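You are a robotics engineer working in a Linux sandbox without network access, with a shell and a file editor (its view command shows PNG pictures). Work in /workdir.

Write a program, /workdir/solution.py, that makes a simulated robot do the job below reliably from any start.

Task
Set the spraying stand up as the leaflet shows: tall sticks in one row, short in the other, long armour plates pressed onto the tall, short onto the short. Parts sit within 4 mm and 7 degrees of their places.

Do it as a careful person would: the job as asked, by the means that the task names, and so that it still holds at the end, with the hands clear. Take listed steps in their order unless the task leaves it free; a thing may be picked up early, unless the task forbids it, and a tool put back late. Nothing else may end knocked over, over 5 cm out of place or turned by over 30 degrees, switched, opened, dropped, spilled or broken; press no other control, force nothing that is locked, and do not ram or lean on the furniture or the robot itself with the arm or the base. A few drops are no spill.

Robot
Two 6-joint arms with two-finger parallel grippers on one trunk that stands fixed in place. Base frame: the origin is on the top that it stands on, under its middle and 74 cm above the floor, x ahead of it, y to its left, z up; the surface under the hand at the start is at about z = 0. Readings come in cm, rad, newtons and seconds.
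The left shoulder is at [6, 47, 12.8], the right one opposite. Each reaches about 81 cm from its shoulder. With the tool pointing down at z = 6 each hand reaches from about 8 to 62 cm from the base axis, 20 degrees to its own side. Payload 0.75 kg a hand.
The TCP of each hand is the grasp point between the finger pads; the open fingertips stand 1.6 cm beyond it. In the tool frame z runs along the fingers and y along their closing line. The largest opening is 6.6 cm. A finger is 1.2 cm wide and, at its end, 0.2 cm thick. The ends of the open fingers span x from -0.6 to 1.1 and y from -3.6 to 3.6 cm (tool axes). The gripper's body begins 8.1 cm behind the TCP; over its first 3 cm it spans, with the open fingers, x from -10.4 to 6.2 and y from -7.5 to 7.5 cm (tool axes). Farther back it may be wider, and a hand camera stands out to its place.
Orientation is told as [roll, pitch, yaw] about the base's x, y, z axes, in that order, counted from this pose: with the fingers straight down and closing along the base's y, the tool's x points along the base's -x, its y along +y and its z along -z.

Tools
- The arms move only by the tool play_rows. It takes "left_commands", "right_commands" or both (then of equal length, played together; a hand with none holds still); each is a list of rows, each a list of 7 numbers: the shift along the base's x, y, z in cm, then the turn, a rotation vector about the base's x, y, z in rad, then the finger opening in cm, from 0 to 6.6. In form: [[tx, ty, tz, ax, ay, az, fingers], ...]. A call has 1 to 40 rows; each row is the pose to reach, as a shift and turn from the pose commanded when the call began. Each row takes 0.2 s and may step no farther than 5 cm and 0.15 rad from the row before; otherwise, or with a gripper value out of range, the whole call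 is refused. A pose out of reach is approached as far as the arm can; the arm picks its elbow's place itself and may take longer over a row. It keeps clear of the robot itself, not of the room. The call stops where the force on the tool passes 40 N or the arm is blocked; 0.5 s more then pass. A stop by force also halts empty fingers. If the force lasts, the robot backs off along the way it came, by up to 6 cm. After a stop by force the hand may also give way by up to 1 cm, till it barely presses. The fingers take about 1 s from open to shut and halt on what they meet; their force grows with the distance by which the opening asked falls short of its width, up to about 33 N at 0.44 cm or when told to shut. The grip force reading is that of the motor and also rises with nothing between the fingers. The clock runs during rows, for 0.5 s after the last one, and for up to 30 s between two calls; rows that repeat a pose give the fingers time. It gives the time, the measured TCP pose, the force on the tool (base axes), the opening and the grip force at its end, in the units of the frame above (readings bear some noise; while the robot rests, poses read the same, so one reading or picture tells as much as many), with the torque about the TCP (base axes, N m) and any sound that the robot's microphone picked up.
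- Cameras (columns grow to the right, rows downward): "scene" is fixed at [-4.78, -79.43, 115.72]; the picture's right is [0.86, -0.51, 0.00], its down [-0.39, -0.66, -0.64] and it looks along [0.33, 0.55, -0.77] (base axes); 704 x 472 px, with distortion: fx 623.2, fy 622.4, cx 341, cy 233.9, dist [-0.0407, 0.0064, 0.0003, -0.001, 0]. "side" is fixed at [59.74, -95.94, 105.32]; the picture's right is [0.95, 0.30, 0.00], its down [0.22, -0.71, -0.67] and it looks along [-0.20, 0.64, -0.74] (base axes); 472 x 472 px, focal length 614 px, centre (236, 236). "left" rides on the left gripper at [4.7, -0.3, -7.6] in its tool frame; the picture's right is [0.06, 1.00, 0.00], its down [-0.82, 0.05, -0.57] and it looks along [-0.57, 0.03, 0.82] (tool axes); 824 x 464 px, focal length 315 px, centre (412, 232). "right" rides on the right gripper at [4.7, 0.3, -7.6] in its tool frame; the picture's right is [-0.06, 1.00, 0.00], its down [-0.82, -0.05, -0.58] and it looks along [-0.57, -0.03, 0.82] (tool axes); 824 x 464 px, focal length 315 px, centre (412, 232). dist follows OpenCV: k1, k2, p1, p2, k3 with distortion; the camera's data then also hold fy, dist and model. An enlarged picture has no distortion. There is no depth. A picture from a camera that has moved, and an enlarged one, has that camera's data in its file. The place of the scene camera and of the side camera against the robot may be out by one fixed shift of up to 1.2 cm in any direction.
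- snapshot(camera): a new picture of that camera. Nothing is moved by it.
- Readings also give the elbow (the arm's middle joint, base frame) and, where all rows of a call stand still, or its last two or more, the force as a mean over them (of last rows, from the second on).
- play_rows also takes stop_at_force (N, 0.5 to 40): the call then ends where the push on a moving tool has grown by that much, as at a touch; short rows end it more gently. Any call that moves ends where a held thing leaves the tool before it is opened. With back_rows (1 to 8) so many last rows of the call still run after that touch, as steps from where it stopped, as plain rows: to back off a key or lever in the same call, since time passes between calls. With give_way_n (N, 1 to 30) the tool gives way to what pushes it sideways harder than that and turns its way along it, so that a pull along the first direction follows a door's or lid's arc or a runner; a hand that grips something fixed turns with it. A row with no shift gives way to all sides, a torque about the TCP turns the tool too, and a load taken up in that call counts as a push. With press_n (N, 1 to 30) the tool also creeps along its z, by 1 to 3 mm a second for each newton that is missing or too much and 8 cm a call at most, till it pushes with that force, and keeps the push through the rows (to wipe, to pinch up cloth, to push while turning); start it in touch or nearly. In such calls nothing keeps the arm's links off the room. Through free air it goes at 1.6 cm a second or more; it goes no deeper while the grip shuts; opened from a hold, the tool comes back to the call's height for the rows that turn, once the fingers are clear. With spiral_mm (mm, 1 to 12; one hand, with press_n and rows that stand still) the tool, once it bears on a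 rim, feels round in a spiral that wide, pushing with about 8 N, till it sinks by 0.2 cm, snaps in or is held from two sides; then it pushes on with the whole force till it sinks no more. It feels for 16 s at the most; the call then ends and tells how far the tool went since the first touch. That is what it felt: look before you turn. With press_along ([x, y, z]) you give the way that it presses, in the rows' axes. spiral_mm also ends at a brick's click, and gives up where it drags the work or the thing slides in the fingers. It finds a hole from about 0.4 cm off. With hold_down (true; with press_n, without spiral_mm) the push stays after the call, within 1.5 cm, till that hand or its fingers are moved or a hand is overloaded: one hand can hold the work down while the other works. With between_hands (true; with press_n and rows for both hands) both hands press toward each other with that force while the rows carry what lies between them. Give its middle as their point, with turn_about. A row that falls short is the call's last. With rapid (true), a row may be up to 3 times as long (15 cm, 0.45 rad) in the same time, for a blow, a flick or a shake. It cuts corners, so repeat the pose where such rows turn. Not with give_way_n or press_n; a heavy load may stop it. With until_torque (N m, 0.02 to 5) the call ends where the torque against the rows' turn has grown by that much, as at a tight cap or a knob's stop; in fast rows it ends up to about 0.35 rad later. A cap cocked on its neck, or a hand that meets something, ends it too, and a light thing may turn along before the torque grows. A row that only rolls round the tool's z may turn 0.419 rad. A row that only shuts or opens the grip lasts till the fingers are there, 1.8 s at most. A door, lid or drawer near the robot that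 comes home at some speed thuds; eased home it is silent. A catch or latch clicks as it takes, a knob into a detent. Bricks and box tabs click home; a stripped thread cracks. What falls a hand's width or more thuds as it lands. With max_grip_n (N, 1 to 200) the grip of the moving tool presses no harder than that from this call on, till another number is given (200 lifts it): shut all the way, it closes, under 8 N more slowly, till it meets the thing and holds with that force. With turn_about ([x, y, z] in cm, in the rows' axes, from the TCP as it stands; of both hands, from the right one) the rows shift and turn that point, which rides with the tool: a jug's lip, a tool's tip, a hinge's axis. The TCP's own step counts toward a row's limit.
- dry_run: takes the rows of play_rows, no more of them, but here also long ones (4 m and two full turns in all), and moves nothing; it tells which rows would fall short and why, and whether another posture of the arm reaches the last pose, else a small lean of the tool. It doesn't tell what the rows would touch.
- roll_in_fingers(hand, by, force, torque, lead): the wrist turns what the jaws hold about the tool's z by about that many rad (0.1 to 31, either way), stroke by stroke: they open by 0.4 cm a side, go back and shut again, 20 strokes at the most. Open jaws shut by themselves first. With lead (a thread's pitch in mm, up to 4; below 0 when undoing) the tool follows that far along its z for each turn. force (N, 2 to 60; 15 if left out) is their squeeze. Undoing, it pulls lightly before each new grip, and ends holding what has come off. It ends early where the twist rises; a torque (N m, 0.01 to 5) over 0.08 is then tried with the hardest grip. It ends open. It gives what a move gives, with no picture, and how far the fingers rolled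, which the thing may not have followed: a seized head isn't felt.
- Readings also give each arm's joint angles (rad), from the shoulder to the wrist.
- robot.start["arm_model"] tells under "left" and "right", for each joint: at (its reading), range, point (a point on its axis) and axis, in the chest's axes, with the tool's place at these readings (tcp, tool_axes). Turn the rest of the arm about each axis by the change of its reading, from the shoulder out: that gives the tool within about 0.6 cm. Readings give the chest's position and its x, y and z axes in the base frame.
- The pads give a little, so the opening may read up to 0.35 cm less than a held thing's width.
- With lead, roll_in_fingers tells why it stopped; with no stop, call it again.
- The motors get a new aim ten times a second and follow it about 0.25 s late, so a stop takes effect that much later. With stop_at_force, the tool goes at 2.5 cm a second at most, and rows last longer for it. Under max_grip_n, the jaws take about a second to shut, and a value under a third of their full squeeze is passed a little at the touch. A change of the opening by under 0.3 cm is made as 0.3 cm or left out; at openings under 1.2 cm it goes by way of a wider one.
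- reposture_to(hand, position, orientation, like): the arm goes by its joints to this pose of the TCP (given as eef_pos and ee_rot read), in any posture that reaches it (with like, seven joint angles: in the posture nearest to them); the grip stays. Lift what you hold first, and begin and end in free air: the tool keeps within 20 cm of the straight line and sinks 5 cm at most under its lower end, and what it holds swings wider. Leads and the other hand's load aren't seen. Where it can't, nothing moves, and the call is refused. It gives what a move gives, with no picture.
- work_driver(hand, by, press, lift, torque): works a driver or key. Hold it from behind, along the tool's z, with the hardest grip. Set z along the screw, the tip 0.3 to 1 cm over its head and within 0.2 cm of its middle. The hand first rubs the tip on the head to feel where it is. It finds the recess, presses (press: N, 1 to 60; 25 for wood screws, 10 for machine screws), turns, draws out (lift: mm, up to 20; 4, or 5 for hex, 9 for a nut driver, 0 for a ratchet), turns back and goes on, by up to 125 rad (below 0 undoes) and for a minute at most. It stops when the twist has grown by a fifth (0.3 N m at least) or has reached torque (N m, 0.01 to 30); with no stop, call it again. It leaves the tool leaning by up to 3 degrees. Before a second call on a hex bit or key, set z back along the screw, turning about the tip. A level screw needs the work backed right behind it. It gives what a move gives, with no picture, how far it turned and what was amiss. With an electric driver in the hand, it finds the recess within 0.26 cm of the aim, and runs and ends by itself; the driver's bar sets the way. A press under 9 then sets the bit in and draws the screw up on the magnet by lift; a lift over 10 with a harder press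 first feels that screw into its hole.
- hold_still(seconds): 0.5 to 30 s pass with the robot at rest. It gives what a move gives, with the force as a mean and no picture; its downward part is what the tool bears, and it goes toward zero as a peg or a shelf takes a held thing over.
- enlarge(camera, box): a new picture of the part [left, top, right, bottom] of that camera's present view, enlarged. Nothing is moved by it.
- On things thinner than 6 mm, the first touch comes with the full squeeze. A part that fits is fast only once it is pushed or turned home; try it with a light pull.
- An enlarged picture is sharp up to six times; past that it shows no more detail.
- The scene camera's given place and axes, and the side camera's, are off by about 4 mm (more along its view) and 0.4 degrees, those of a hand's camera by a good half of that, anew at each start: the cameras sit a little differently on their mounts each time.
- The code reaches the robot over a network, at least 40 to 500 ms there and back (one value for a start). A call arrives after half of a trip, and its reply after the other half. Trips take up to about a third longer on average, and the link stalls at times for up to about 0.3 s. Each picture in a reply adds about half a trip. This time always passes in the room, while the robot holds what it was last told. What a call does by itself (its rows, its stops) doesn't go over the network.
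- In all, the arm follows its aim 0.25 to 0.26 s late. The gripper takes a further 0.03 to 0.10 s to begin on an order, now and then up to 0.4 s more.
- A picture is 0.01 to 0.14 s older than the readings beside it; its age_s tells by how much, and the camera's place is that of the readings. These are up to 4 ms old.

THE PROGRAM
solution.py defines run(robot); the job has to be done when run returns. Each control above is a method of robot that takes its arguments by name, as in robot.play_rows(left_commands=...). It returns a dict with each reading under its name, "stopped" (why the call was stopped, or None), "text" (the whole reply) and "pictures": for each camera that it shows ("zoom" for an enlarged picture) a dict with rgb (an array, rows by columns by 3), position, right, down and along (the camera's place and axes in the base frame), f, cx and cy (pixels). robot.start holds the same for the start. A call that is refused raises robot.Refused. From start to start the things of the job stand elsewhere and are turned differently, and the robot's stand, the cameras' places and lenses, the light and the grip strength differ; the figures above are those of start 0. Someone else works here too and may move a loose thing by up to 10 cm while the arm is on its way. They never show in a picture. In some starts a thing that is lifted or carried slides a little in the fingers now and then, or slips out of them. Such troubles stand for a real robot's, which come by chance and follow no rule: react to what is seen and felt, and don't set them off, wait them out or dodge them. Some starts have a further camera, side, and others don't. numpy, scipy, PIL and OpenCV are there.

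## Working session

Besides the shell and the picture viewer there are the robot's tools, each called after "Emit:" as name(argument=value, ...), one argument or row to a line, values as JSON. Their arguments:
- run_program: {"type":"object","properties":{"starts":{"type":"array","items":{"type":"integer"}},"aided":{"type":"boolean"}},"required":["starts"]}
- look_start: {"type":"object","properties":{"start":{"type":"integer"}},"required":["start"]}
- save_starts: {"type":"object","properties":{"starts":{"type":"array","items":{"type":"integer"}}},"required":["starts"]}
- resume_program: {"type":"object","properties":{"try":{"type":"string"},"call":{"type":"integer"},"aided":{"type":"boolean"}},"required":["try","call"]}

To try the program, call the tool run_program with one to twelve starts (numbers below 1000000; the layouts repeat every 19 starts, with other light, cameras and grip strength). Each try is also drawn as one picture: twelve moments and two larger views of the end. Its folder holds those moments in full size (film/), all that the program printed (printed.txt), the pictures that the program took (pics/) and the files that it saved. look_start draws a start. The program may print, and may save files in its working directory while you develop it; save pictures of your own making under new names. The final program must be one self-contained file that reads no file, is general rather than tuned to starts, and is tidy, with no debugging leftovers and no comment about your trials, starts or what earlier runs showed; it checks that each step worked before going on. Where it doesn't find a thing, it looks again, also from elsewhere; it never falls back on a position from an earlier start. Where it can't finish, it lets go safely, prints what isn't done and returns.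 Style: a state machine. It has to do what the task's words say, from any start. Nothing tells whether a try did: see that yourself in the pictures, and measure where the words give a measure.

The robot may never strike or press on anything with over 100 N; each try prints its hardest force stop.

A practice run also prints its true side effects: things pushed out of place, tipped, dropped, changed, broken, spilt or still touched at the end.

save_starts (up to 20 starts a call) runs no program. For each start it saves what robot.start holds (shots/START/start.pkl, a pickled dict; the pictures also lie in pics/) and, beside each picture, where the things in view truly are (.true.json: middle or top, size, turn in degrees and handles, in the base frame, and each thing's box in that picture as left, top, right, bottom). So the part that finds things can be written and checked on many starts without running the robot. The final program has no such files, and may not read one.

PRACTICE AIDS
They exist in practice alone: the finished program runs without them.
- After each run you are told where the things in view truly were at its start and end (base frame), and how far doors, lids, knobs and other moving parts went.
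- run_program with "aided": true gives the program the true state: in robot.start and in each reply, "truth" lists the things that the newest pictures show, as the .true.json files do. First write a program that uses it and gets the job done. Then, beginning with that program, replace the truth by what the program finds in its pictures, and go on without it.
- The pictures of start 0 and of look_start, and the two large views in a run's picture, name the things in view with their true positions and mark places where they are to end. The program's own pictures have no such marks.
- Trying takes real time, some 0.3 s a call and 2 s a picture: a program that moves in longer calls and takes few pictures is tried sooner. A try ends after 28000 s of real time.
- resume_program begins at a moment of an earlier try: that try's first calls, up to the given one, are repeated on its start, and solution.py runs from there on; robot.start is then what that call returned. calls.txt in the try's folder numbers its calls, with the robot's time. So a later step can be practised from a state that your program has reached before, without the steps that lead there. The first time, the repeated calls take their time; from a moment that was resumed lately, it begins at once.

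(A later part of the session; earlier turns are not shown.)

```bash
cd /workdir; cat src/60_world.py
```

```text
# -------------------------------------------------------------------- world

class World:
    """What is known of the table: its fixtures, the loose parts and the parts on the stand."""
    TABLE_LOW, TABLE_HIGH = np.array([2.0, -58.0]), np.array([66.0, 58.0])
    ARM_BASE_HALF, MAST_HALF = (10.0, 10.0, 1.2), (5.0, 5.0, 3.0)
    ARM_BASE_GUARD, MAST_GUARD = (11.3, 11.1, 8.7), (6.3, 6.3, 6.9)

    def __init__(self, calibration, mat, arms):
        self.calibration, self.mat, self.arms = calibration, mat, arms
        self.racks = {}
        self.leaflet = None
        self.loose = []
        self.mounted = {}
        self.cells = np.mgrid[self.TABLE_LOW[0]:self.TABLE_HIGH[0]:2.5, self.TABLE_LOW[1]:self.TABLE_HIGH[1]:2.5,
                              0:1].reshape(3, -1).T
        self.unseen = np.zeros(len(self.cells))

    def seat(self, kind, hole):
        """The pose in which a part belongs."""
        return self.calibration.stand @ flat_pose(*HOLES[hole, :2], 90 * DEG, STAND_TOP + kind.seat)

    def grounds(self):
        """The boxes on which parts can lie."""
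        stand = self.calibration.stand
        boxes = [(pose((40, 0, -5)), (200, 200, 5)), (self.mat, (*MAT_HALF, MAT_TOP)), (stand, (*STAND_HALF, STAND_TOP))]
        for side in (-1, 1):
            boxes.append((stand @ pose((side * (STAND_HALF[0] + 0.6), 0, 1.3)), (0.6, 2.7, 0.6)))
            boxes.append((stand @ pose((0, side * (STAND_HALF[1] + 0.6), 1.3)), (2.7, 0.6, 0.6)))
        return boxes + [(rack, RACK_HALF) for rack in self.racks.values()]

    def _leaflet_card(self):
        """The leaflet's face; until it is found, one that may stand anywhere behind the mat."""
        foot = self.mat @ pose((MAT_HALF[0] + 2, 0, 0)) if self.leaflet is None else self.leaflet
        width = LEAFLET_WIDTH + (20 if self.leaflet is None else 1)
        slope = pose((0, 0, 0.5), rot(-EY * LEAFLET_SLOPE))
        return foot @ slope @ pose((LEAFLET_LENGTH / 2 - 0.5, 0, -1.5)), (LEAFLET_LENGTH / 2 + 0.5, width / 2, 1.5)

    def fixtures(self):
        boxes = [self._leaflet_card(), (pose((0, 0, 3)), self.MAST_HALF), (pose((0, 0, 60)), (2.5, 2.5, 60))]
        for x, y, _ in (arm.kin.shoulder for arm in self.arms):
            boxes += [(pose((x, y, 1.2)), self.ARM_BASE_HALF), (pose((x, y, 7)), (6, 6, 7))]
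        return boxes

    def guards(self):
        """The boxes round the robot's body that its controller lets no hand enter, going by its own readings."""
        return [(pose(), self.MAST_GUARD)] + [(pose(arm.kin.shoulder * [1, 1, 0]), half) for arm in self.arms
                                              for half in (self.ARM_BASE_GUARD, (5.8, 5.8, 17.0))]

    def part_boxes(self, without=None):
        return [(part.T, part.kind.half) for part in [*self.loose, *self.mounted.values()] if part is not without]

    def solids(self, without=None):
        return Solids(self.grounds() + self.fixtures() + self.part_boxes(without))

    def is_free(self, kind, T, only=None):
        """Whether a part could take this pose without touching a loose one, or only this one."""
        boxes = [(part.T, part.kind.half) for part in self.loose if only in (None, part)]
        return not boxes or (Solids(boxes).distance(apply(T, kind.balls[:, :3])) - kind.balls[:, 3]).min() > -0.35

    def open_places(self, kind):
        """The places on the stand that still wait for a part of this kind."""
        return [Place(self.seat(kind, hole), mount=(kind, hole)) for hole in STEPS[kind]
                if (kind, hole) not in self.mounted]

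    def free_spots(self, kind):
        """A few points on the mat, between the arms, with room round them for a part."""
        spots = apply(self.mat, [(x, y, MAT_TOP + 1) for x in (-11, -8, -5) for y in np.arange(-20, 21, 2.5)])
        room = Solids(self.grounds()[2:] + self.part_boxes()).distance(spots) - kind.half.max()
        merit = np.where(room > 1.2, np.minimum(room, 3.5) - 0.25 * np.abs(spots[:, 1]), -np.inf)
        for _ in range(3):
            if np.isfinite(merit.max()):
                spot = spots[merit.argmax()]
                merit[np.linalg.norm(spots - spot, axis=1) < 4.5] = -np.inf
                yield spot

    def empty_holes(self, kind):
        """The places in the racks and on the stand where a stick of this kind could stand."""
        holes = [pose(hole + kind.seat * EZ) for rack in self.racks.values() for hole in apply(rack, RACK_HOLES)]
        holes += [place.T for place in self.open_places(kind)]
        return [Place(T, in_hole=True) for T in holes if self.is_free(kind, T)]

    def resting_places(self, kind, upright=False):
        """Where a part can be put down for the time being: in empty holes and on the mat."""
        places = self.empty_holes(kind) if isinstance(kind, Stick) else []
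        places += [Place(pose((*spot[:2], MAT_TOP + np.abs(rest[2]) @ kind.half), rot(EZ * yaw * DEG) @ rest))
                   for spot in self.free_spots(kind) for rest in kind.RESTS
                   for yaw in range(0, 180 if rest[2, 2] > 0.9 else 360, 30)]
        places.sort(key=lambda place: place.T[2, 2] < 0.9)
        return [place for place in places if place.T[2, 2] > 0.9 or not upright]

    def skew(self, mount):
        """By how much a mounted part was last seen turned out of line."""
        return offset(self.seat(*mount), self.mounted[mount].T)[5]

    def missing(self, kind):
        """How many parts of this kind are neither mounted nor known to lie somewhere."""
        return len(self.open_places(kind)) - sum(part.kind is kind for part in self.loose)

    def suspect(self, point=None):
        """Marks the table as worth another search: most of all round this point, else round the mat."""
        self.cells[:, 2] = Solids(self.grounds()).height(self.cells) + 0.8
        if point is None:
            away = np.linalg.norm(np.maximum(np.abs(apply(inv(self.mat), self.cells))[:, :2] - MAT_HALF, 0), axis=1)
        else:
            away = np.linalg.norm(self.cells[:, :2] - point[:2], axis=1)
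        exposed = Solids(self.fixtures()).hit(self.cells + 40 * EZ, -EZ) > 40
        self.unseen = np.maximum(self.unseen, exposed / (1 + (away / 9) ** 2) ** 1.5)

    def forget(self, part):
        if part in self.loose:
            self.loose.remove(part)
            self.suspect(part.centre)

    def _cover(self, view):
        rays = self.cells - view.eye
        shown = view.shows(self.cells) & (self.solids().hit(view.eye, rays) > 1)
        self.unseen *= 1 - 0.95 * shown * ramp(rays @ view.T[:3, 2], 55, 20)

    def sight(self, view, centre, radius, without=None):
        """The view cropped to a place, with all that stands before it masked out; None if out of the picture."""
        crop = view.cropped(centre, radius)
        if crop is not None:
            rays = unit(crop.rays(crop.pixel_grid(3)))
            depth = self.solids(without).hit(crop.eye, rays)
            nearer = depth < rays @ (centre - crop.eye)
            met = crop.eye + np.where(nearer, depth, 0)[..., None] * rays - centre
            hidden = nearer & (met[..., 2] > -0.2) & (np.linalg.norm(met, axis=-1) > 1.0)
            bare = depth >= Solids(self.grounds()).hit(crop.eye, rays)
            hidden, bare = (mask.repeat(3, 0).repeat(3, 1)[:crop.rgb.shape[0], :crop.rgb.shape[1]] for mask in (hidden, bare))
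            crop.masks["free"][hidden] = 0
            crop.masks["bare"] = grown(bare.astype(np.uint8) * 255, -3)
        return crop

    def sight_of(self, view, part):
        """The same for a part; None unless most of it shows."""
        sight = self.sight(view, part.centre, max(np.linalg.norm(part.kind.half), 2.5) + 0.6, part)
        shown = sight is not None and sight.shows(part.kind.core(part.T)).mean() > 0.7
        return sight if shown else None

    def fit_resting(self, kind, T, sights):
        """Fits a part that is mounted, stands in a hole, lies on the ground or leans on an edge."""
        centre, grounds = T[:3, 3], Solids(self.grounds())
        if isinstance(kind, Plate) and centre[2] > STAND_TOP + kind.seat - 1:
            return fit_pose(kind, T, sights, pose(centre), (0.3, 0.3, 0.2, 2 * DEG, 2 * DEG, 0.5))
        if isinstance(kind, Stick) and T[2, 2] > 0.9:
            foot = pose((*centre[:2], grounds.height(centre)))
            return fit_pose(kind, shifted(foot, kind.seat * EZ), sights, foot, (0.7, 0.7, 0.1, DEG, DEG, 1e-3))
        levels = grounds.height(apply(T, CORNERS * (kind.half + 0.3)))
        ground = levels[np.abs(levels - centre[2] + kind.depth(T)).argmin()]
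        level = pose(centre, kind.levelled(T[:3, :3]))
        leaning = np.ptp(levels) > 0.1 and not is_near(T, level, 1, 6 * DEG)
        T, give = (T, 7 * DEG) if leaning else (level, 0.7 * DEG)
        for _ in range(1 + leaning):
            T = shifted(T, (ground + kind.depth(T) - T[2, 3]) * EZ)
            fit = fit_pose(kind, T, sights, pose(T[:3, 3]), (2, 2, 0.04 + 0.06 * leaning, give, give, 0.5))
            T = fit.T
        return fit

    def _is_borne(self, fit):
        """Whether a loose part could rest like that: not sunk in the ground, and with something under its middle."""
        if fit.T[2, 3] > STAND_TOP + fit.kind.seat - 1 or (isinstance(fit.kind, Stick) and fit.T[2, 2] > 0.9):
            return True
        points = apply(fit.T, np.mgrid[-1:1:9j, -1:1:5j, -1:1:9j].reshape(3, -1).T * fit.kind.half)
        gaps = Solids(self.grounds()).distance(points)
        feet = points[gaps < 0.3, :2] - fit.T[:2, 3]
        return gaps.min() > -0.35 and len(feet) > 0 and (feet @ circle(np.zeros(3), 1, 8)[0][:, :2].T).max(0).min() > -0.3

    def _best_fit(self, guesses, sights):
        """The likeliest of these guesses, fitted."""
        fits = [self.fit_resting(kind, T, sights) for kind, T in guesses]
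        weights = np.array([min(sight.scale_at(fits[0].T[:3, 3]), 20) for sight in sights]) ** 2
        costs = [np.average([fit.kind.mismatch(sight, fit.T) for sight in sights], weights=weights)
                 - 0.3 * fit.found + 0.3 * (not self._is_borne(fit)) + 0.03 * fit.kind.oddness(fit.T) for fit in fits]
        return fits[np.argmin(costs)]

    def _blobs(self, view, colour, without=None):
        """Outlines of the patches of this colour that nothing known accounts for, and the ground under each."""
        known = view.blank()
        for T, half in [self._leaflet_card()] + self.part_boxes(without):
            view.silhouette(apply(T, np.mgrid[-1:1:9j, -1:1:9j, -1:1:2j].reshape(3, -1).T * half), known)
        for hole in apply(self.calibration.stand, HOLES):
            view.silhouette(circle(hole, RING_RADIUS + 0.1, 10)[0], known)
        patches = (view.masks[colour] & view.masks["free"] & ~grown(known, 1) > 127).astype(np.uint8)
        grounds = Solids([(shifted(T, 0.6 * EZ), half) for T, half in self.grounds()])
        for contour in cv2.findContours(grown(grown(patches, -1), 1), cv2.RETR_EXTERNAL, cv2.CHAIN_APPROX_NONE)[0]:
            blob = contour[:, 0].astype(float)
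            ray = view.rays(blob.mean(0))
            if ray[2] > -0.3 * np.linalg.norm(ray):
                continue
            point = view.eye + grounds.hit(view.eye, ray) * ray
            scale = view.scale_at(point)
            if (scale > 6 and 0.7 < cv2.contourArea(contour) / scale ** 2 < 22
                    and np.all(point[:2] > self.TABLE_LOW) and np.all(point[:2] < self.TABLE_HIGH)):
                yield blob, point

    def _guesses(self, view, blob, point, colour):
        """The likeliest kinds and poses for a blob: flat on each level near it, or leaning from one to another."""
        kinds = [kind for kind in STEPS if kind.colour == colour]
        ring, _, outward = circle(point, 2.2, 24)
        levels = Solids(self.grounds()).height(ring).round(1)
        supports = [(level, np.eye(3)) for level in np.unique(levels)]
        if len(supports) > 1:
            axis = unit(np.cross(levels @ outward, EZ))
            supports += [(levels.min(), rot(axis * lean * DEG)) for lean in (13, 27)]
        guesses = []
        for ground, tilt in supports:
            ranked = sorted(guesses_from_blob(view, blob, ground, tilt, kinds), key=lambda guess: guess[0])
            guesses += [guess for guess in ranked if guess[0] < ranked[0][0] + 0.1][:8]
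        return [(kind, T) for error, kind, T in guesses if error < 0.35]

    @staticmethod
    def _credible(fit, sight):
        return fit.seen > 0.55 and fit.found > 0.55 and fit.kind.shows_in(sight, fit.T)

    def study(self, part, view):
        """Judges anew what a loose part is and how it lies; tells whether the view bears it out."""
        sight = self.sight_of(view, part)
        if sight is None:
            return False
        guesses = [(part.kind, part.T)]
        if isinstance(part.kind, Plate) or not part.upright:
            for blob, point in self._blobs(view, part.kind.colour, part):
                if np.linalg.norm(point - part.centre) < 2:
                    guesses += self._guesses(view, blob, point, part.kind.colour)
        sights = [sight] + part.sights
        fit = self._best_fit(guesses, sights)
        if not self._credible(fit, sight) and part.sights:
            sights = [sight]
            fit = self._best_fit(guesses, sights)
        if not self._credible(fit, sight):
            return False
        part.kind, part.T = fit.kind, closest_twin(fit.kind, fit.T, part.T)
        part.sights = sights[:1] + sorted(sights[1:], key=lambda old: -old.scale_at(part.centre))[:2]
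        return True

    def verify(self, mount, view):
        """Whether the view shows a mounted part at its place; one that is plainly not there is struck off."""
        part, seat = self.mounted[mount], self.seat(*mount)
        part.T = seat @ flat_pose(0, 0, self.skew(mount))
        sight = self.sight_of(view, part)
        if sight is None or sight.scale_at(part.centre) < 10:
            return False
        turns = (0, -20, 20, -45, 45, 70, -70) if isinstance(part.kind, Plate) else (0,)
        fit = self._best_fit([(part.kind, seat @ flat_pose(0, 0, turn * DEG)) for turn in turns], [sight])
        if self._credible(fit, sight) and np.linalg.norm(fit.T[:3, 3] - seat[:3, 3]) < 0.7:
            part.T = closest_twin(part.kind, fit.T, seat)
            return True
        if sight.colour_at(part.kind.colour, part.kind.core(seat)).mean() < 0.3:
            del self.mounted[mount]
            self.suspect(part.centre)
        return False

    def scan(self, view):
        """Drops the loose parts that are gone, refines those that show well and adds new ones."""
        self._cover(view)
        for part in list(self.loose):
            sight = self.sight_of(view, part)
            if sight is None or sight.scale_at(part.centre) < 6 or part.kind.end_on(part.T, view.eye):
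                continue
            scales = [old.scale_at(part.centre) for old in part.sights]
            if sight.colour_at(part.kind.colour, part.kind.core(part.T)).mean() < 0.15:
                self.forget(part)
            elif len(scales) < 2 or sight.scale_at(part.centre) > 1.5 * max(scales):
                self.study(part, view)
        for kind in (TALL_STICK, SHORT_STICK):
            for place in self.empty_holes(kind) if self.missing(kind) > 0 else []:
                sight = self.sight_of(view, Part(kind, place.T))
                if sight is not None and sight.colour_at(kind.colour, kind.core(place.T)).mean() > 0.6:
                    self._add(self.fit_resting(kind, place.T, [sight]), sight)
        for colour in ("red", "yellow", "grey"):
            for blob, point in list(self._blobs(view, colour)):
                guesses = self._guesses(view, blob, point, colour)
                sight = self.sight(view, point, 3.0 if colour == "grey" else 6.0) if guesses else None
                if sight is not None:
                    self._add(self._best_fit(guesses, [sight]), sight)

    def add_rack(self, kind, rack, views):
        """Takes in a rack and the sticks that stand in it, and sets the rack right by them."""
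        self.racks[kind] = rack
        parts = [Part(kind, pose(hole + kind.seat * EZ)) for hole in apply(rack, RACK_HOLES)]
        self.loose += parts
        shifts = []
        for part in parts:
            sights = [sight for sight in (self.sight_of(view, part) for view in views) if sight is not None]
            part.sights = sorted(sights, key=lambda sight: -sight.scale_at(part.centre))[:3]
            if part.sights:
                fit = self.fit_resting(kind, part.T, part.sights)
                shifts.append(fit.T[:3, 3] - part.centre)
                part.T = fit.T
        if shifts:
            self.racks[kind] = shifted(rack, np.median(shifts, 0) * [1, 1, 0])

    def _add(self, fit, sight):
        apart = Solids(self.part_boxes() + self.fixtures()).distance(fit.kind.core(fit.T)).min() > -0.1
        if apart and self._credible(fit, sight) and (isinstance(fit.kind, Stick) or min(fit.seen, fit.found) > 0.75):
            self.loose.append(Part(fit.kind, fit.T, [sight]))
```

```bash
cd /workdir; cat src/90_job.py
```

```text
# -------------------------------------------------------- the state machine

class State(enum.Enum):
    ORIENT = "calibrate the arms and find the fixtures"
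    CHOOSE = "decide which part goes where next"
    SEARCH = "look for parts that are not accounted for"
    APPROACH = "hover over the part and measure it"
    GRIP = "close the fingers on the part"
    CARRY = "bring the part over its place"
    ALIGN = "line the part up just above its place"
    INSERT = "put a stick into its hole"
    PRESS = "press a plate onto its stick"
    SET_DOWN = "lay a part on the mat"
    LAY_ASIDE = "get rid of a part that is held badly"
    RELEASE = "let go and draw back"
    CHECK = "see that the part is where it was put"
    THUMB = "press a stiff plate home with the shut fingers"
    TURN = "turn a mounted plate into line"
    INSPECT = "look over the whole stand"
    RECOVER = "get clear after a step went wrong"
    FINISH = "park the arms and report"


class Job:
    # Tool poses for the first looks, for the left arm: offset from the mat's middle, yaw and lean in degrees.
    SURVEY = [((0, 37, 25), -90, -10), ((-8, 25, 22), 0, -15), ((-10, 20, 20), -180, -5),
              ((4, 17, 20), -70, 5), ((-6, 22, 17), -45, 20), ((6, 32, 20), 40, 0)]
    MAX_TROUBLES, MAX_SEARCHES, MAX_INSPECTIONS, MAX_STATES = 40, 14, 16, 1200
    MAX_FAILURES = 5
    SKEW_TOLERANCE = 3.5 * DEG

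    def __init__(self, robot):
        self.robot = robot
        self.random = np.random.default_rng(0)
        self.balance = {name: white_balance(picture["rgb"]) for name, picture in robot.start["pictures"].items()}
        self.world = self.locator = self.arm = None
        self.leg = self.hold = self.place = self.goal = None
        self.twist, self.opening = np.eye(4), WIDE_OPEN
        self.troubles = self.searches = self.inspections = 0
        self.cleared, self.inspected = set(), set()

    def run(self):
        state = State.ORIENT
        for _ in range(self.MAX_STATES):
            state = self.step(state)
            if state is State.FINISH or self.troubles > self.MAX_TROUBLES:
                break
        if self.hold:
            self.step(State.LAY_ASIDE)
        self.step(State.FINISH)

    def step(self, state):
        try:
            return getattr(self, state.name.lower())()
        except (Trouble, self.robot.Refused) as trouble:
            print(f"Could not {state.value}: {trouble}")
            self.troubles += 1
            return State.FINISH if state is State.ORIENT else State.RECOVER

    # Looking and moving

    def look(self):
        name = self.arm.name
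        picture = self.robot.snapshot(camera=name)["pictures"][name]
        if self.balance[name] is None:
            self.balance[name] = white_balance(picture["rgb"])
        view = View(picture, self.balance["scene"] if self.balance[name] is None else self.balance[name])
        view.marks = self.locator.locate(self.arm, view)
        return view

    def try_travel(self, T, opening=None):
        """Takes the tool to the pose T, if there is a free way; empty fingers open so far."""
        arm = self.arm
        balls = self.hold.balls() if self.hold else hand_balls(max(arm.opening, opening))
        waypoints = Room(self.world, arm).path(arm.joints_for(T), balls)
        if waypoints is not None:
            arm.grip = arm.grip if self.hold else opening
            arm.move(waypoints)
        return waypoints is not None

    def travel(self, T, opening=None):
        if not self.try_travel(T, opening):
            raise Trouble(f"there is no free way for the {self.arm.name} arm")

    def park(self):
        self.travel(pose(self.arm.kin.shoulder + (27, 0, 11), tool_rotation(0, 10 * DEG)), self.arm.grip)

    def use(self, arm):
        """Makes this arm the one at work; the other one waits at its own side."""
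        if self.arm not in (None, arm):
            self.park()
        self.arm = arm

    def look_at(self, points, weights):
        vantage = find_vantage(self.world, points, weights, self.arm, self.random)
        if vantage is None:
            raise Trouble("no arm can get a view")
        self.use(vantage[0])
        self.travel(vantage[1], WIDE_OPEN)
        return self.look()

    def survey(self, arm, jitter):
        self.use(arm)
        views = []
        for shift, yaw, lean in self.SURVEY:
            position = self.world.mat[:3, 3] + np.multiply(shift, (1, arm.side, 1))
            position[:2] += self.random.uniform(-jitter, jitter, 2)
            self.travel(pose(position, tool_rotation(yaw * arm.side * DEG, lean * DEG)), WIDE_OPEN)
            views.append(self.look())
        return [view for view in views if view.marks]

    def find_racks_and_leaflet(self, views):
        """Seeks them in these views; tells whether both racks are known now."""
        world = self.world
        for kind in (TALL_STICK, SHORT_STICK):
            rack = None if kind in world.racks else find_rack(views, world.mat, kind)
            if rack is not None:
                world.add_rack(kind, rack, views)
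        world.leaflet = find_leaflet(views, world.mat)
        return len(world.racks) == 2

    def measure_hold(self):
        view = self.look()
        if self.hold.lost or not self.hold.measure(view, self.world):
            raise Trouble(f"the {self.hold.kind.name} does not show in the fingers")
        return view

    def place_pose(self):
        """The pose in which the held part is to be let go."""
        return (self.world.seat(*self.place.mount) if self.place.mount else self.place.T) @ self.twist

    def over_place(self, height):
        """The point so far above where the held part's foot is to end."""
        return apply(self.place_pose(), (height - self.hold.kind.half[2]) * EZ)

    def miss(self):
        """How far the held part's foot is beside its place, and how far above it."""
        gap = apply(self.arm.tool, self.hold.foot) - self.over_place(0)
        return np.linalg.norm(gap[:2]), gap[2]

    def reach_mounted(self, T):
        """Hovers over the mounted plate in question as if it had the pose T; returns the leg that grips it so."""
        part = self.world.mounted[self.place.mount]
        part.failures += 1
        self.inspected.clear()
        self.leg = leg = find_handle(self.world, part, T)
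        if leg is None:
            raise Trouble(f"the {part.kind.name} is out of reach")
        self.use(leg.arm)
        self.travel(backed(T @ leg.grasp, BACK_OFF), leg.opening)
        self.look()
        return leg

    # Choosing

    def blocked_later(self):
        """A leg that moves a plate from where the growing rows would wall it in, or None."""
        world, later = self.world, copy.copy(self.world)
        stand = Solids([(world.calibration.stand, (*STAND_HALF, STAND_TOP))])
        for part in world.loose:
            kind, earlier = part.kind, list(STEPS)[:list(STEPS).index(part.kind)]
            pending = {place.mount: Part(other, place.T) for other in earlier for place in world.open_places(other)}
            if isinstance(kind, Stick) or not pending or part in self.cleared or stand.distance(part.centre) > 5.9:
                continue
            later.loose = [other for other in world.loose if other.kind not in earlier]
            later.mounted = {**world.mounted, **pending}
            now, then = (Planner(state, kind, [part]).route(state.resting_places(kind), direct=True)
                         for state in (world, later))
            if now and (then is None or then.cost > now.cost + 1.5) and part.failures < 3:
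                return Planner(world, kind, [part]).route(world.resting_places(kind, upright=True)) or now
            self.cleared.add(part)
        return None

    def next_leg(self, kind):
        """The next leg towards the place that is begun or, else, the one that is hardest to fill."""
        world = self.world
        parts = [part for part in world.loose if part.kind is kind and part.failures < self.MAX_FAILURES]
        planner = Planner(world, kind, parts)
        places = [place for place in world.open_places(kind) if world.is_free(kind, place.T)]
        for choice in ([place for place in places if place.mount == self.goal], places):
            routes = [(leg, place) for place in choice for leg in [planner.route([place])] if leg]
            if routes:
                leg, place = max(routes, key=lambda route: route[0].cost)
                self.goal = place.mount
                return leg
        for part in world.loose:
            if not all(world.is_free(kind, place.T, only=part) for place in world.open_places(kind)):
                return Planner(world, part.kind, [part]).route(world.resting_places(part.kind))
        return None

    def touch_up(self):
        """The state that sets right a mounted plate which is not home or not in line, or None."""
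        for mount, part in self.world.mounted.items():
            if isinstance(part.kind, Plate) and part.failures < self.MAX_FAILURES:
                self.place = Place(self.world.seat(*mount), mount=mount)
                if not part.home and part.failures < 2:
                    return State.THUMB
                if abs(self.world.skew(mount)) > self.SKEW_TOLERANCE:
                    return State.TURN
        return None

    # States

    def orient(self):
        pictures = self.robot.start["pictures"]
        fixed = [name for name in ("scene", "side") if self.balance.get(name) is not None]
        mat = find_mat([View(pictures[name], self.balance[name]) for name in fixed]) if fixed else None
        if mat is None:
            raise Trouble("the mat does not show")
        calibration = Calibration(("left", "right"), np.r_[mat[:2, 3], 0])
        arms = [Arm(self.robot, name, calibration) for name in ("left", "right")]
        self.world, self.locator, self.arm = World(calibration, mat, arms), Locator(calibration, mat), arms[1]
        views = {arm: [] for arm in arms}
        for turn, arm in enumerate(3 * arms):
            views[arm] = views[arm][-3:] + self.survey(arm, 3.0 * (turn > 1))
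            seen = sum(views.values(), [])
            stand = find_stand(seen, mat) if seen and not self.locator.stand_known else None
            if stand is not None:
                calibration.x[:3], self.locator.stand_known = stand, True
            if self.locator.stand_known and min(map(len, views.values())) >= 3 and self.find_racks_and_leaflet(seen):
                self.world.suspect()
                for view in seen:
                    self.world.scan(view)
                return State.CHOOSE
        raise Trouble("the stand or a rack of sticks does not show")

    def choose(self):
        world, self.leg = self.world, None
        kind = next((kind for kind in STEPS if world.open_places(kind)), None)
        state = self.touch_up()
        if state or kind is None:
            return state or State.INSPECT
        if any(world.missing(kind) > 0 for kind in STEPS) and self.searches < self.MAX_SEARCHES:
            return State.SEARCH
        self.leg = self.blocked_later() or self.next_leg(kind)
        if self.leg is None:
            self.searches, self.troubles = 0, self.troubles + 5
            world.loose = [part for part in world.loose if part.kind is not kind]
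            world.suspect()
            raise Trouble(f"no {kind.name} is in sight and in reach")
        return State.APPROACH

    def search(self):
        world = self.world
        self.searches += 1
        doubtful = [part.centre + 0.7 * EZ for part in world.loose if isinstance(part.kind, Plate)
                    and max((sight.scale_at(part.centre) for sight in part.sights), default=0) < 12]
        world.scan(self.look_at(np.vstack([world.cells, *doubtful]), np.r_[world.unseen + 1e-6, [3.0] * len(doubtful)]))
        if all(world.missing(kind) <= 0 for kind in STEPS):
            self.searches = 0
        return State.CHOOSE

    def approach(self):
        leg, world = self.leg, self.world
        part, kind = leg.part, leg.part.kind
        part.failures += 0.4
        self.inspected.clear()
        self.use(leg.arm)
        for _ in range(3):
            hover = backed(part.T @ leg.grasp, BACK_OFF)
            self.travel(hover, leg.opening)
            view = self.look()
            if not world.study(part, view):
                world.forget(part)
            world.scan(view)
            leg.opening = Room(world, self.arm, part).opening_for(part.T @ leg.grasp, leg.width)
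            if part not in world.loose or part.kind is not kind or leg.opening is None:
                break
            if is_near(hover, backed(part.T @ leg.grasp, BACK_OFF), 1.0, 8 * DEG):
                return State.GRIP
        return State.CHOOSE

    def grip(self):
        leg, arm, part = self.leg, self.arm, self.leg.part
        part.failures += 0.6
        arm.grip, before = leg.opening, part.T
        arm.glide(backed(part.T @ leg.grasp, 2.2))
        if not self.world.study(part, self.look()) or not is_near(before, part.T, 0.6, 10 * DEG):
            raise Trouble(f"the {part.kind.name} is not where it was")
        if arm.settle(part.T @ leg.grasp, Hold.PADS[:3, 3]) > 0.5:
            raise Trouble(f"the fingers do not get down to the {part.kind.name}")
        hold = Hold(arm, part, leg.width)
        arm.set_grip(0)
        if not leg.width - 0.45 < arm.opening < leg.width + 0.6:
            raise Trouble(f"the fingers closed to {arm.opening} cm on a {part.kind.name}")
        self.hold, self.place, self.twist = hold, leg.place, np.eye(4)
        self.world.loose.remove(part)
        if isinstance(part.kind, Stick) and part.upright:
            arm.creep(hold.pinch, part.centre * [1, 1, 0] + (apply(arm.tool, hold.pinch)[2] + 1.2) * EZ, stride=0.65)
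        arm.glide(shifted(arm.tool, (part.centre[2] + LIFT - apply(arm.tool, hold.T[:3, 3])[2]) * EZ), speed=1.0)
        return State.CARRY

    def carry(self):
        hold, world = self.hold, self.world
        hold.attempts += 1
        if hold.attempts > 9:
            return State.LAY_ASIDE
        self.measure_hold()
        room, grasps = Room(world, self.arm), Grasps([(inv(hold.T), hold.width, 0.0, hold.firm)])
        places = []
        if hold.attempts <= 6:
            places = [self.place] + (world.open_places(hold.kind) if self.place.mount else [])
        for place in places + world.resting_places(hold.kind):
            on_mat = not (place.mount or place.in_hole)
            reach = Reach([room], hold.kind, place, grasps, hold.kind.SETTLING if on_mat else (0,))
            reach.check(0, 0)
            if np.isfinite(reach.best[0, 0]) and world.is_free(hold.kind, place.T):
                chosen, self.opening = reach.choices[0, 0]
                self.place, self.twist = place, inv(place.T) @ chosen
                if self.try_travel(shifted(chosen @ inv(hold.T), LIFT * EZ)):
                    return State.ALIGN
        return State.LAY_ASIDE

    def align(self):
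        hold, arm, place = self.hold, self.arm, self.place
        before = hold.T
        self.world.scan(self.measure_hold())
        if not is_near(before, hold.T, 0.8, 8 * DEG) or not self.world.is_free(hold.kind, place.T):
            return State.CARRY
        if not (place.mount or place.in_hole):
            return State.SET_DOWN
        if np.linalg.norm(offset(self.place_pose(), arm.tool @ hold.T)[3:]) > 2 * DEG or self.miss()[0] > 0.5:
            arm.glide(shifted(self.place_pose() @ inv(hold.T), (LIFT - 0.3) * EZ), speed=1.0)
        stick = isinstance(hold.kind, Stick)
        arm.creep(hold.foot, self.over_place(0.4 + (Stick.PEG if stick else Stick.PIN)), stride=0.7)
        for _ in range(3):
            self.measure_hold()
            if self.miss()[0] < 0.17:
                return State.INSERT if stick else State.PRESS
            arm.trim(hold.foot, self.over_place(0))
        raise Trouble(f"the {hold.kind.name} does not come over its place")

    def insert(self):
        """Once the peg is well in its hole it is never drawn out again: askew, it would lift the stand."""
        hold, arm = self.hold, self.arm
        self.world.calibration.loosen_stand()
        arm.creep(hold.foot, self.over_place(Stick.PEG - 0.8))
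        self.measure_hold()
        aside, height = self.miss()
        if aside > 0.4 or height > Stick.PEG - 0.35:
            raise Trouble(f"the {hold.kind.name} misses its hole")
        arm.creep(hold.pinch, self.over_place(np.linalg.norm(hold.pinch - hold.foot)))
        return State.RELEASE

    def press(self):
        hold, arm = self.hold, self.arm
        self.world.calibration.loosen_stand()
        snaps = arm.snaps
        arm.creep(hold.foot, self.over_place(0.3))
        for force in arm.push(hold.foot, (3, 6, 9, 12, 14, 16, 18, 20, 22, 24, 26)):
            height = self.miss()[1]
            if arm.snaps > snaps or height < -0.45 or (force >= 6 and height > 0.65):
                break
        arm.relax()
        hold.part.home = arm.snaps > snaps
        if not hold.part.home:
            self.measure_hold()
            if not is_near(arm.tool @ hold.T, self.place_pose(), 0.5, 10 * DEG):
                raise Trouble(f"the {hold.kind.name} does not go onto its pin")
        return State.RELEASE

    def set_down(self):
        self.arm.settle(shifted(self.place_pose() @ inv(self.hold.T), 0.08 * EZ), self.hold.T[:3, 3])
        return State.RELEASE

    def lay_aside(self):
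        arm, hold = self.arm, self.hold
        tool = next((tool for tool in find_drops(self.world, hold) if self.try_travel(shifted(tool, LIFT * EZ))), None)
        self.look()
        if tool is None:
            room = Room(self.world, arm)
            falls = np.arange(0, 30, 0.2)
            gaps = np.minimum(*room.gaps(arm.joints_for([shifted(arm.tool, -fall * EZ) for fall in falls]), hold.balls()))
            tool = shifted(arm.tool, -falls[np.argmin(gaps > 0.2)] * EZ)
        arm.settle(tool, hold.T[:3, 3])
        arm.set_grip(arm.opening + 1.5)
        self.hold, self.searches = None, 0
        self.world.suspect(apply(arm.tool, hold.T[:3, 3]))
        arm.glide(backed(arm.tool, BACK_OFF))
        self.world.scan(self.look())
        return State.CHOOSE

    def release(self):
        arm, part, place = self.arm, self.hold.part, self.place
        arm.set_grip(self.opening)
        self.hold = self.leg = None
        part.T, part.sights, part.failures, part.failed_grasps = place.T, [], 0, []
        if place.mount:
            self.world.mounted[place.mount] = part
        else:
            self.world.loose.append(part)
        arm.glide(backed(arm.tool, BACK_OFF))
        return State.CHECK

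    def check(self):
        view = self.look()
        if self.place.mount:
            self.world.verify(self.place.mount, view)
        self.world.scan(view)
        return State.CHOOSE

    def thumb(self):
        mount = self.place.mount
        part = self.world.mounted[mount]
        leg = self.reach_mounted(self.place.T)
        arm, snaps = self.arm, self.arm.snaps
        arm.set_grip(0)
        tool = self.world.seat(*mount) @ leg.grasp
        tip = min(finger_corners(0, 1, FINGER[:1])[::2], key=lambda corner: apply(tool, corner)[2])
        tool = shifted(tool, apply(self.world.seat(*mount), part.kind.half * EZ) - apply(tool, tip))
        if arm.settle(shifted(tool, 0.7 * EZ), tip) > 0.3:
            raise Trouble(f"the fingers do not come over the {part.kind.name}")
        arm.glide(shifted(tool, 0.2 * EZ), speed=0.5)
        for _ in arm.push(tip, range(4, 37, 4)):
            if arm.snaps > snaps or apply(arm.tool, tip)[2] < apply(tool, tip)[2] - 0.6:
                break
        arm.relax()
        part.home = arm.snaps > snaps
        arm.glide(shifted(backed(arm.tool, BACK_OFF - 2), EZ))
        arm.set_grip(WIDE_OPEN)
        return State.CHECK

    def turn(self):
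        """Fingers that shut on a plate's sides turn it, with its stick, into line with themselves."""
        mount = self.place.mount
        skew = self.world.skew(mount)
        twist = flat_pose(0, 0, skew - np.clip(skew, -20 * DEG, 20 * DEG))
        leg = self.reach_mounted(self.place.T @ twist)
        arm, aim = self.arm, self.world.seat(*mount) @ twist
        arm.glide(backed(aim @ leg.grasp, 2.2))
        if arm.settle(aim @ leg.grasp, Hold.PADS[:3, 3]) > 0.3:
            raise Trouble(f"the fingers do not get round the {leg.part.kind.name}")
        arm.set_grip(0)
        arm.set_grip(leg.opening)
        leg.part.T = aim
        arm.glide(backed(arm.tool, BACK_OFF))
        return State.CHECK

    def inspect(self):
        world = self.world
        waiting = [mount for mount in world.mounted if isinstance(mount[0], Plate) and mount not in self.inspected]
        if not waiting or self.inspections >= self.MAX_INSPECTIONS:
            return State.FINISH
        self.inspections += 1
        view = self.look_at(np.array([world.seat(*mount)[:3, 3] + 0.8 * EZ for mount in waiting]), np.ones(len(waiting)))
        self.inspected.update(mount for mount in waiting if world.verify(mount, view))
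        return State.CHOOSE

    def recover(self):
        arm, hold = self.arm, self.hold
        if hold and not hold.lost:
            aside, height = self.miss()
            if aside < 2 and height < LIFT - 0.5:
                arm.creep(hold.foot, apply(arm.tool, hold.foot) + (LIFT - max(height, 0)) * EZ)
            return State.CARRY
        if hold:
            self.hold, self.searches = None, 0
            self.world.suspect(arm.tool[:3, 3])
        elif self.leg:
            self.leg.part.failed_grasps.append((self.leg.arm, self.leg.part.T @ self.leg.grasp))
        arm.set_grip(max(arm.opening + 1.0, 3.0))
        if np.minimum(*Room(self.world, arm).gaps(arm.q, hand_balls(arm.opening))) < 1.5:
            arm.glide(backed(arm.tool, 4.0))
        self.world.scan(self.look())
        return State.CHOOSE

    def finish(self):
        mounted = self.world.mounted if self.world else {}
        undone = [f"{kind.name} {hole % 4 + 1}" for kind, holes in STEPS.items() for hole in holes
                  if (kind, hole) not in mounted or (isinstance(kind, Plate) and not (
                      mounted[kind, hole].home and abs(self.world.skew((kind, hole))) < 7 * DEG))]
        print("Not done: " + ", ".join(undone) if undone else "The stand is set up.")
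        if self.arm:
            self.park()
        return State.FINISH


def run(robot):
    Job(robot).run()
```

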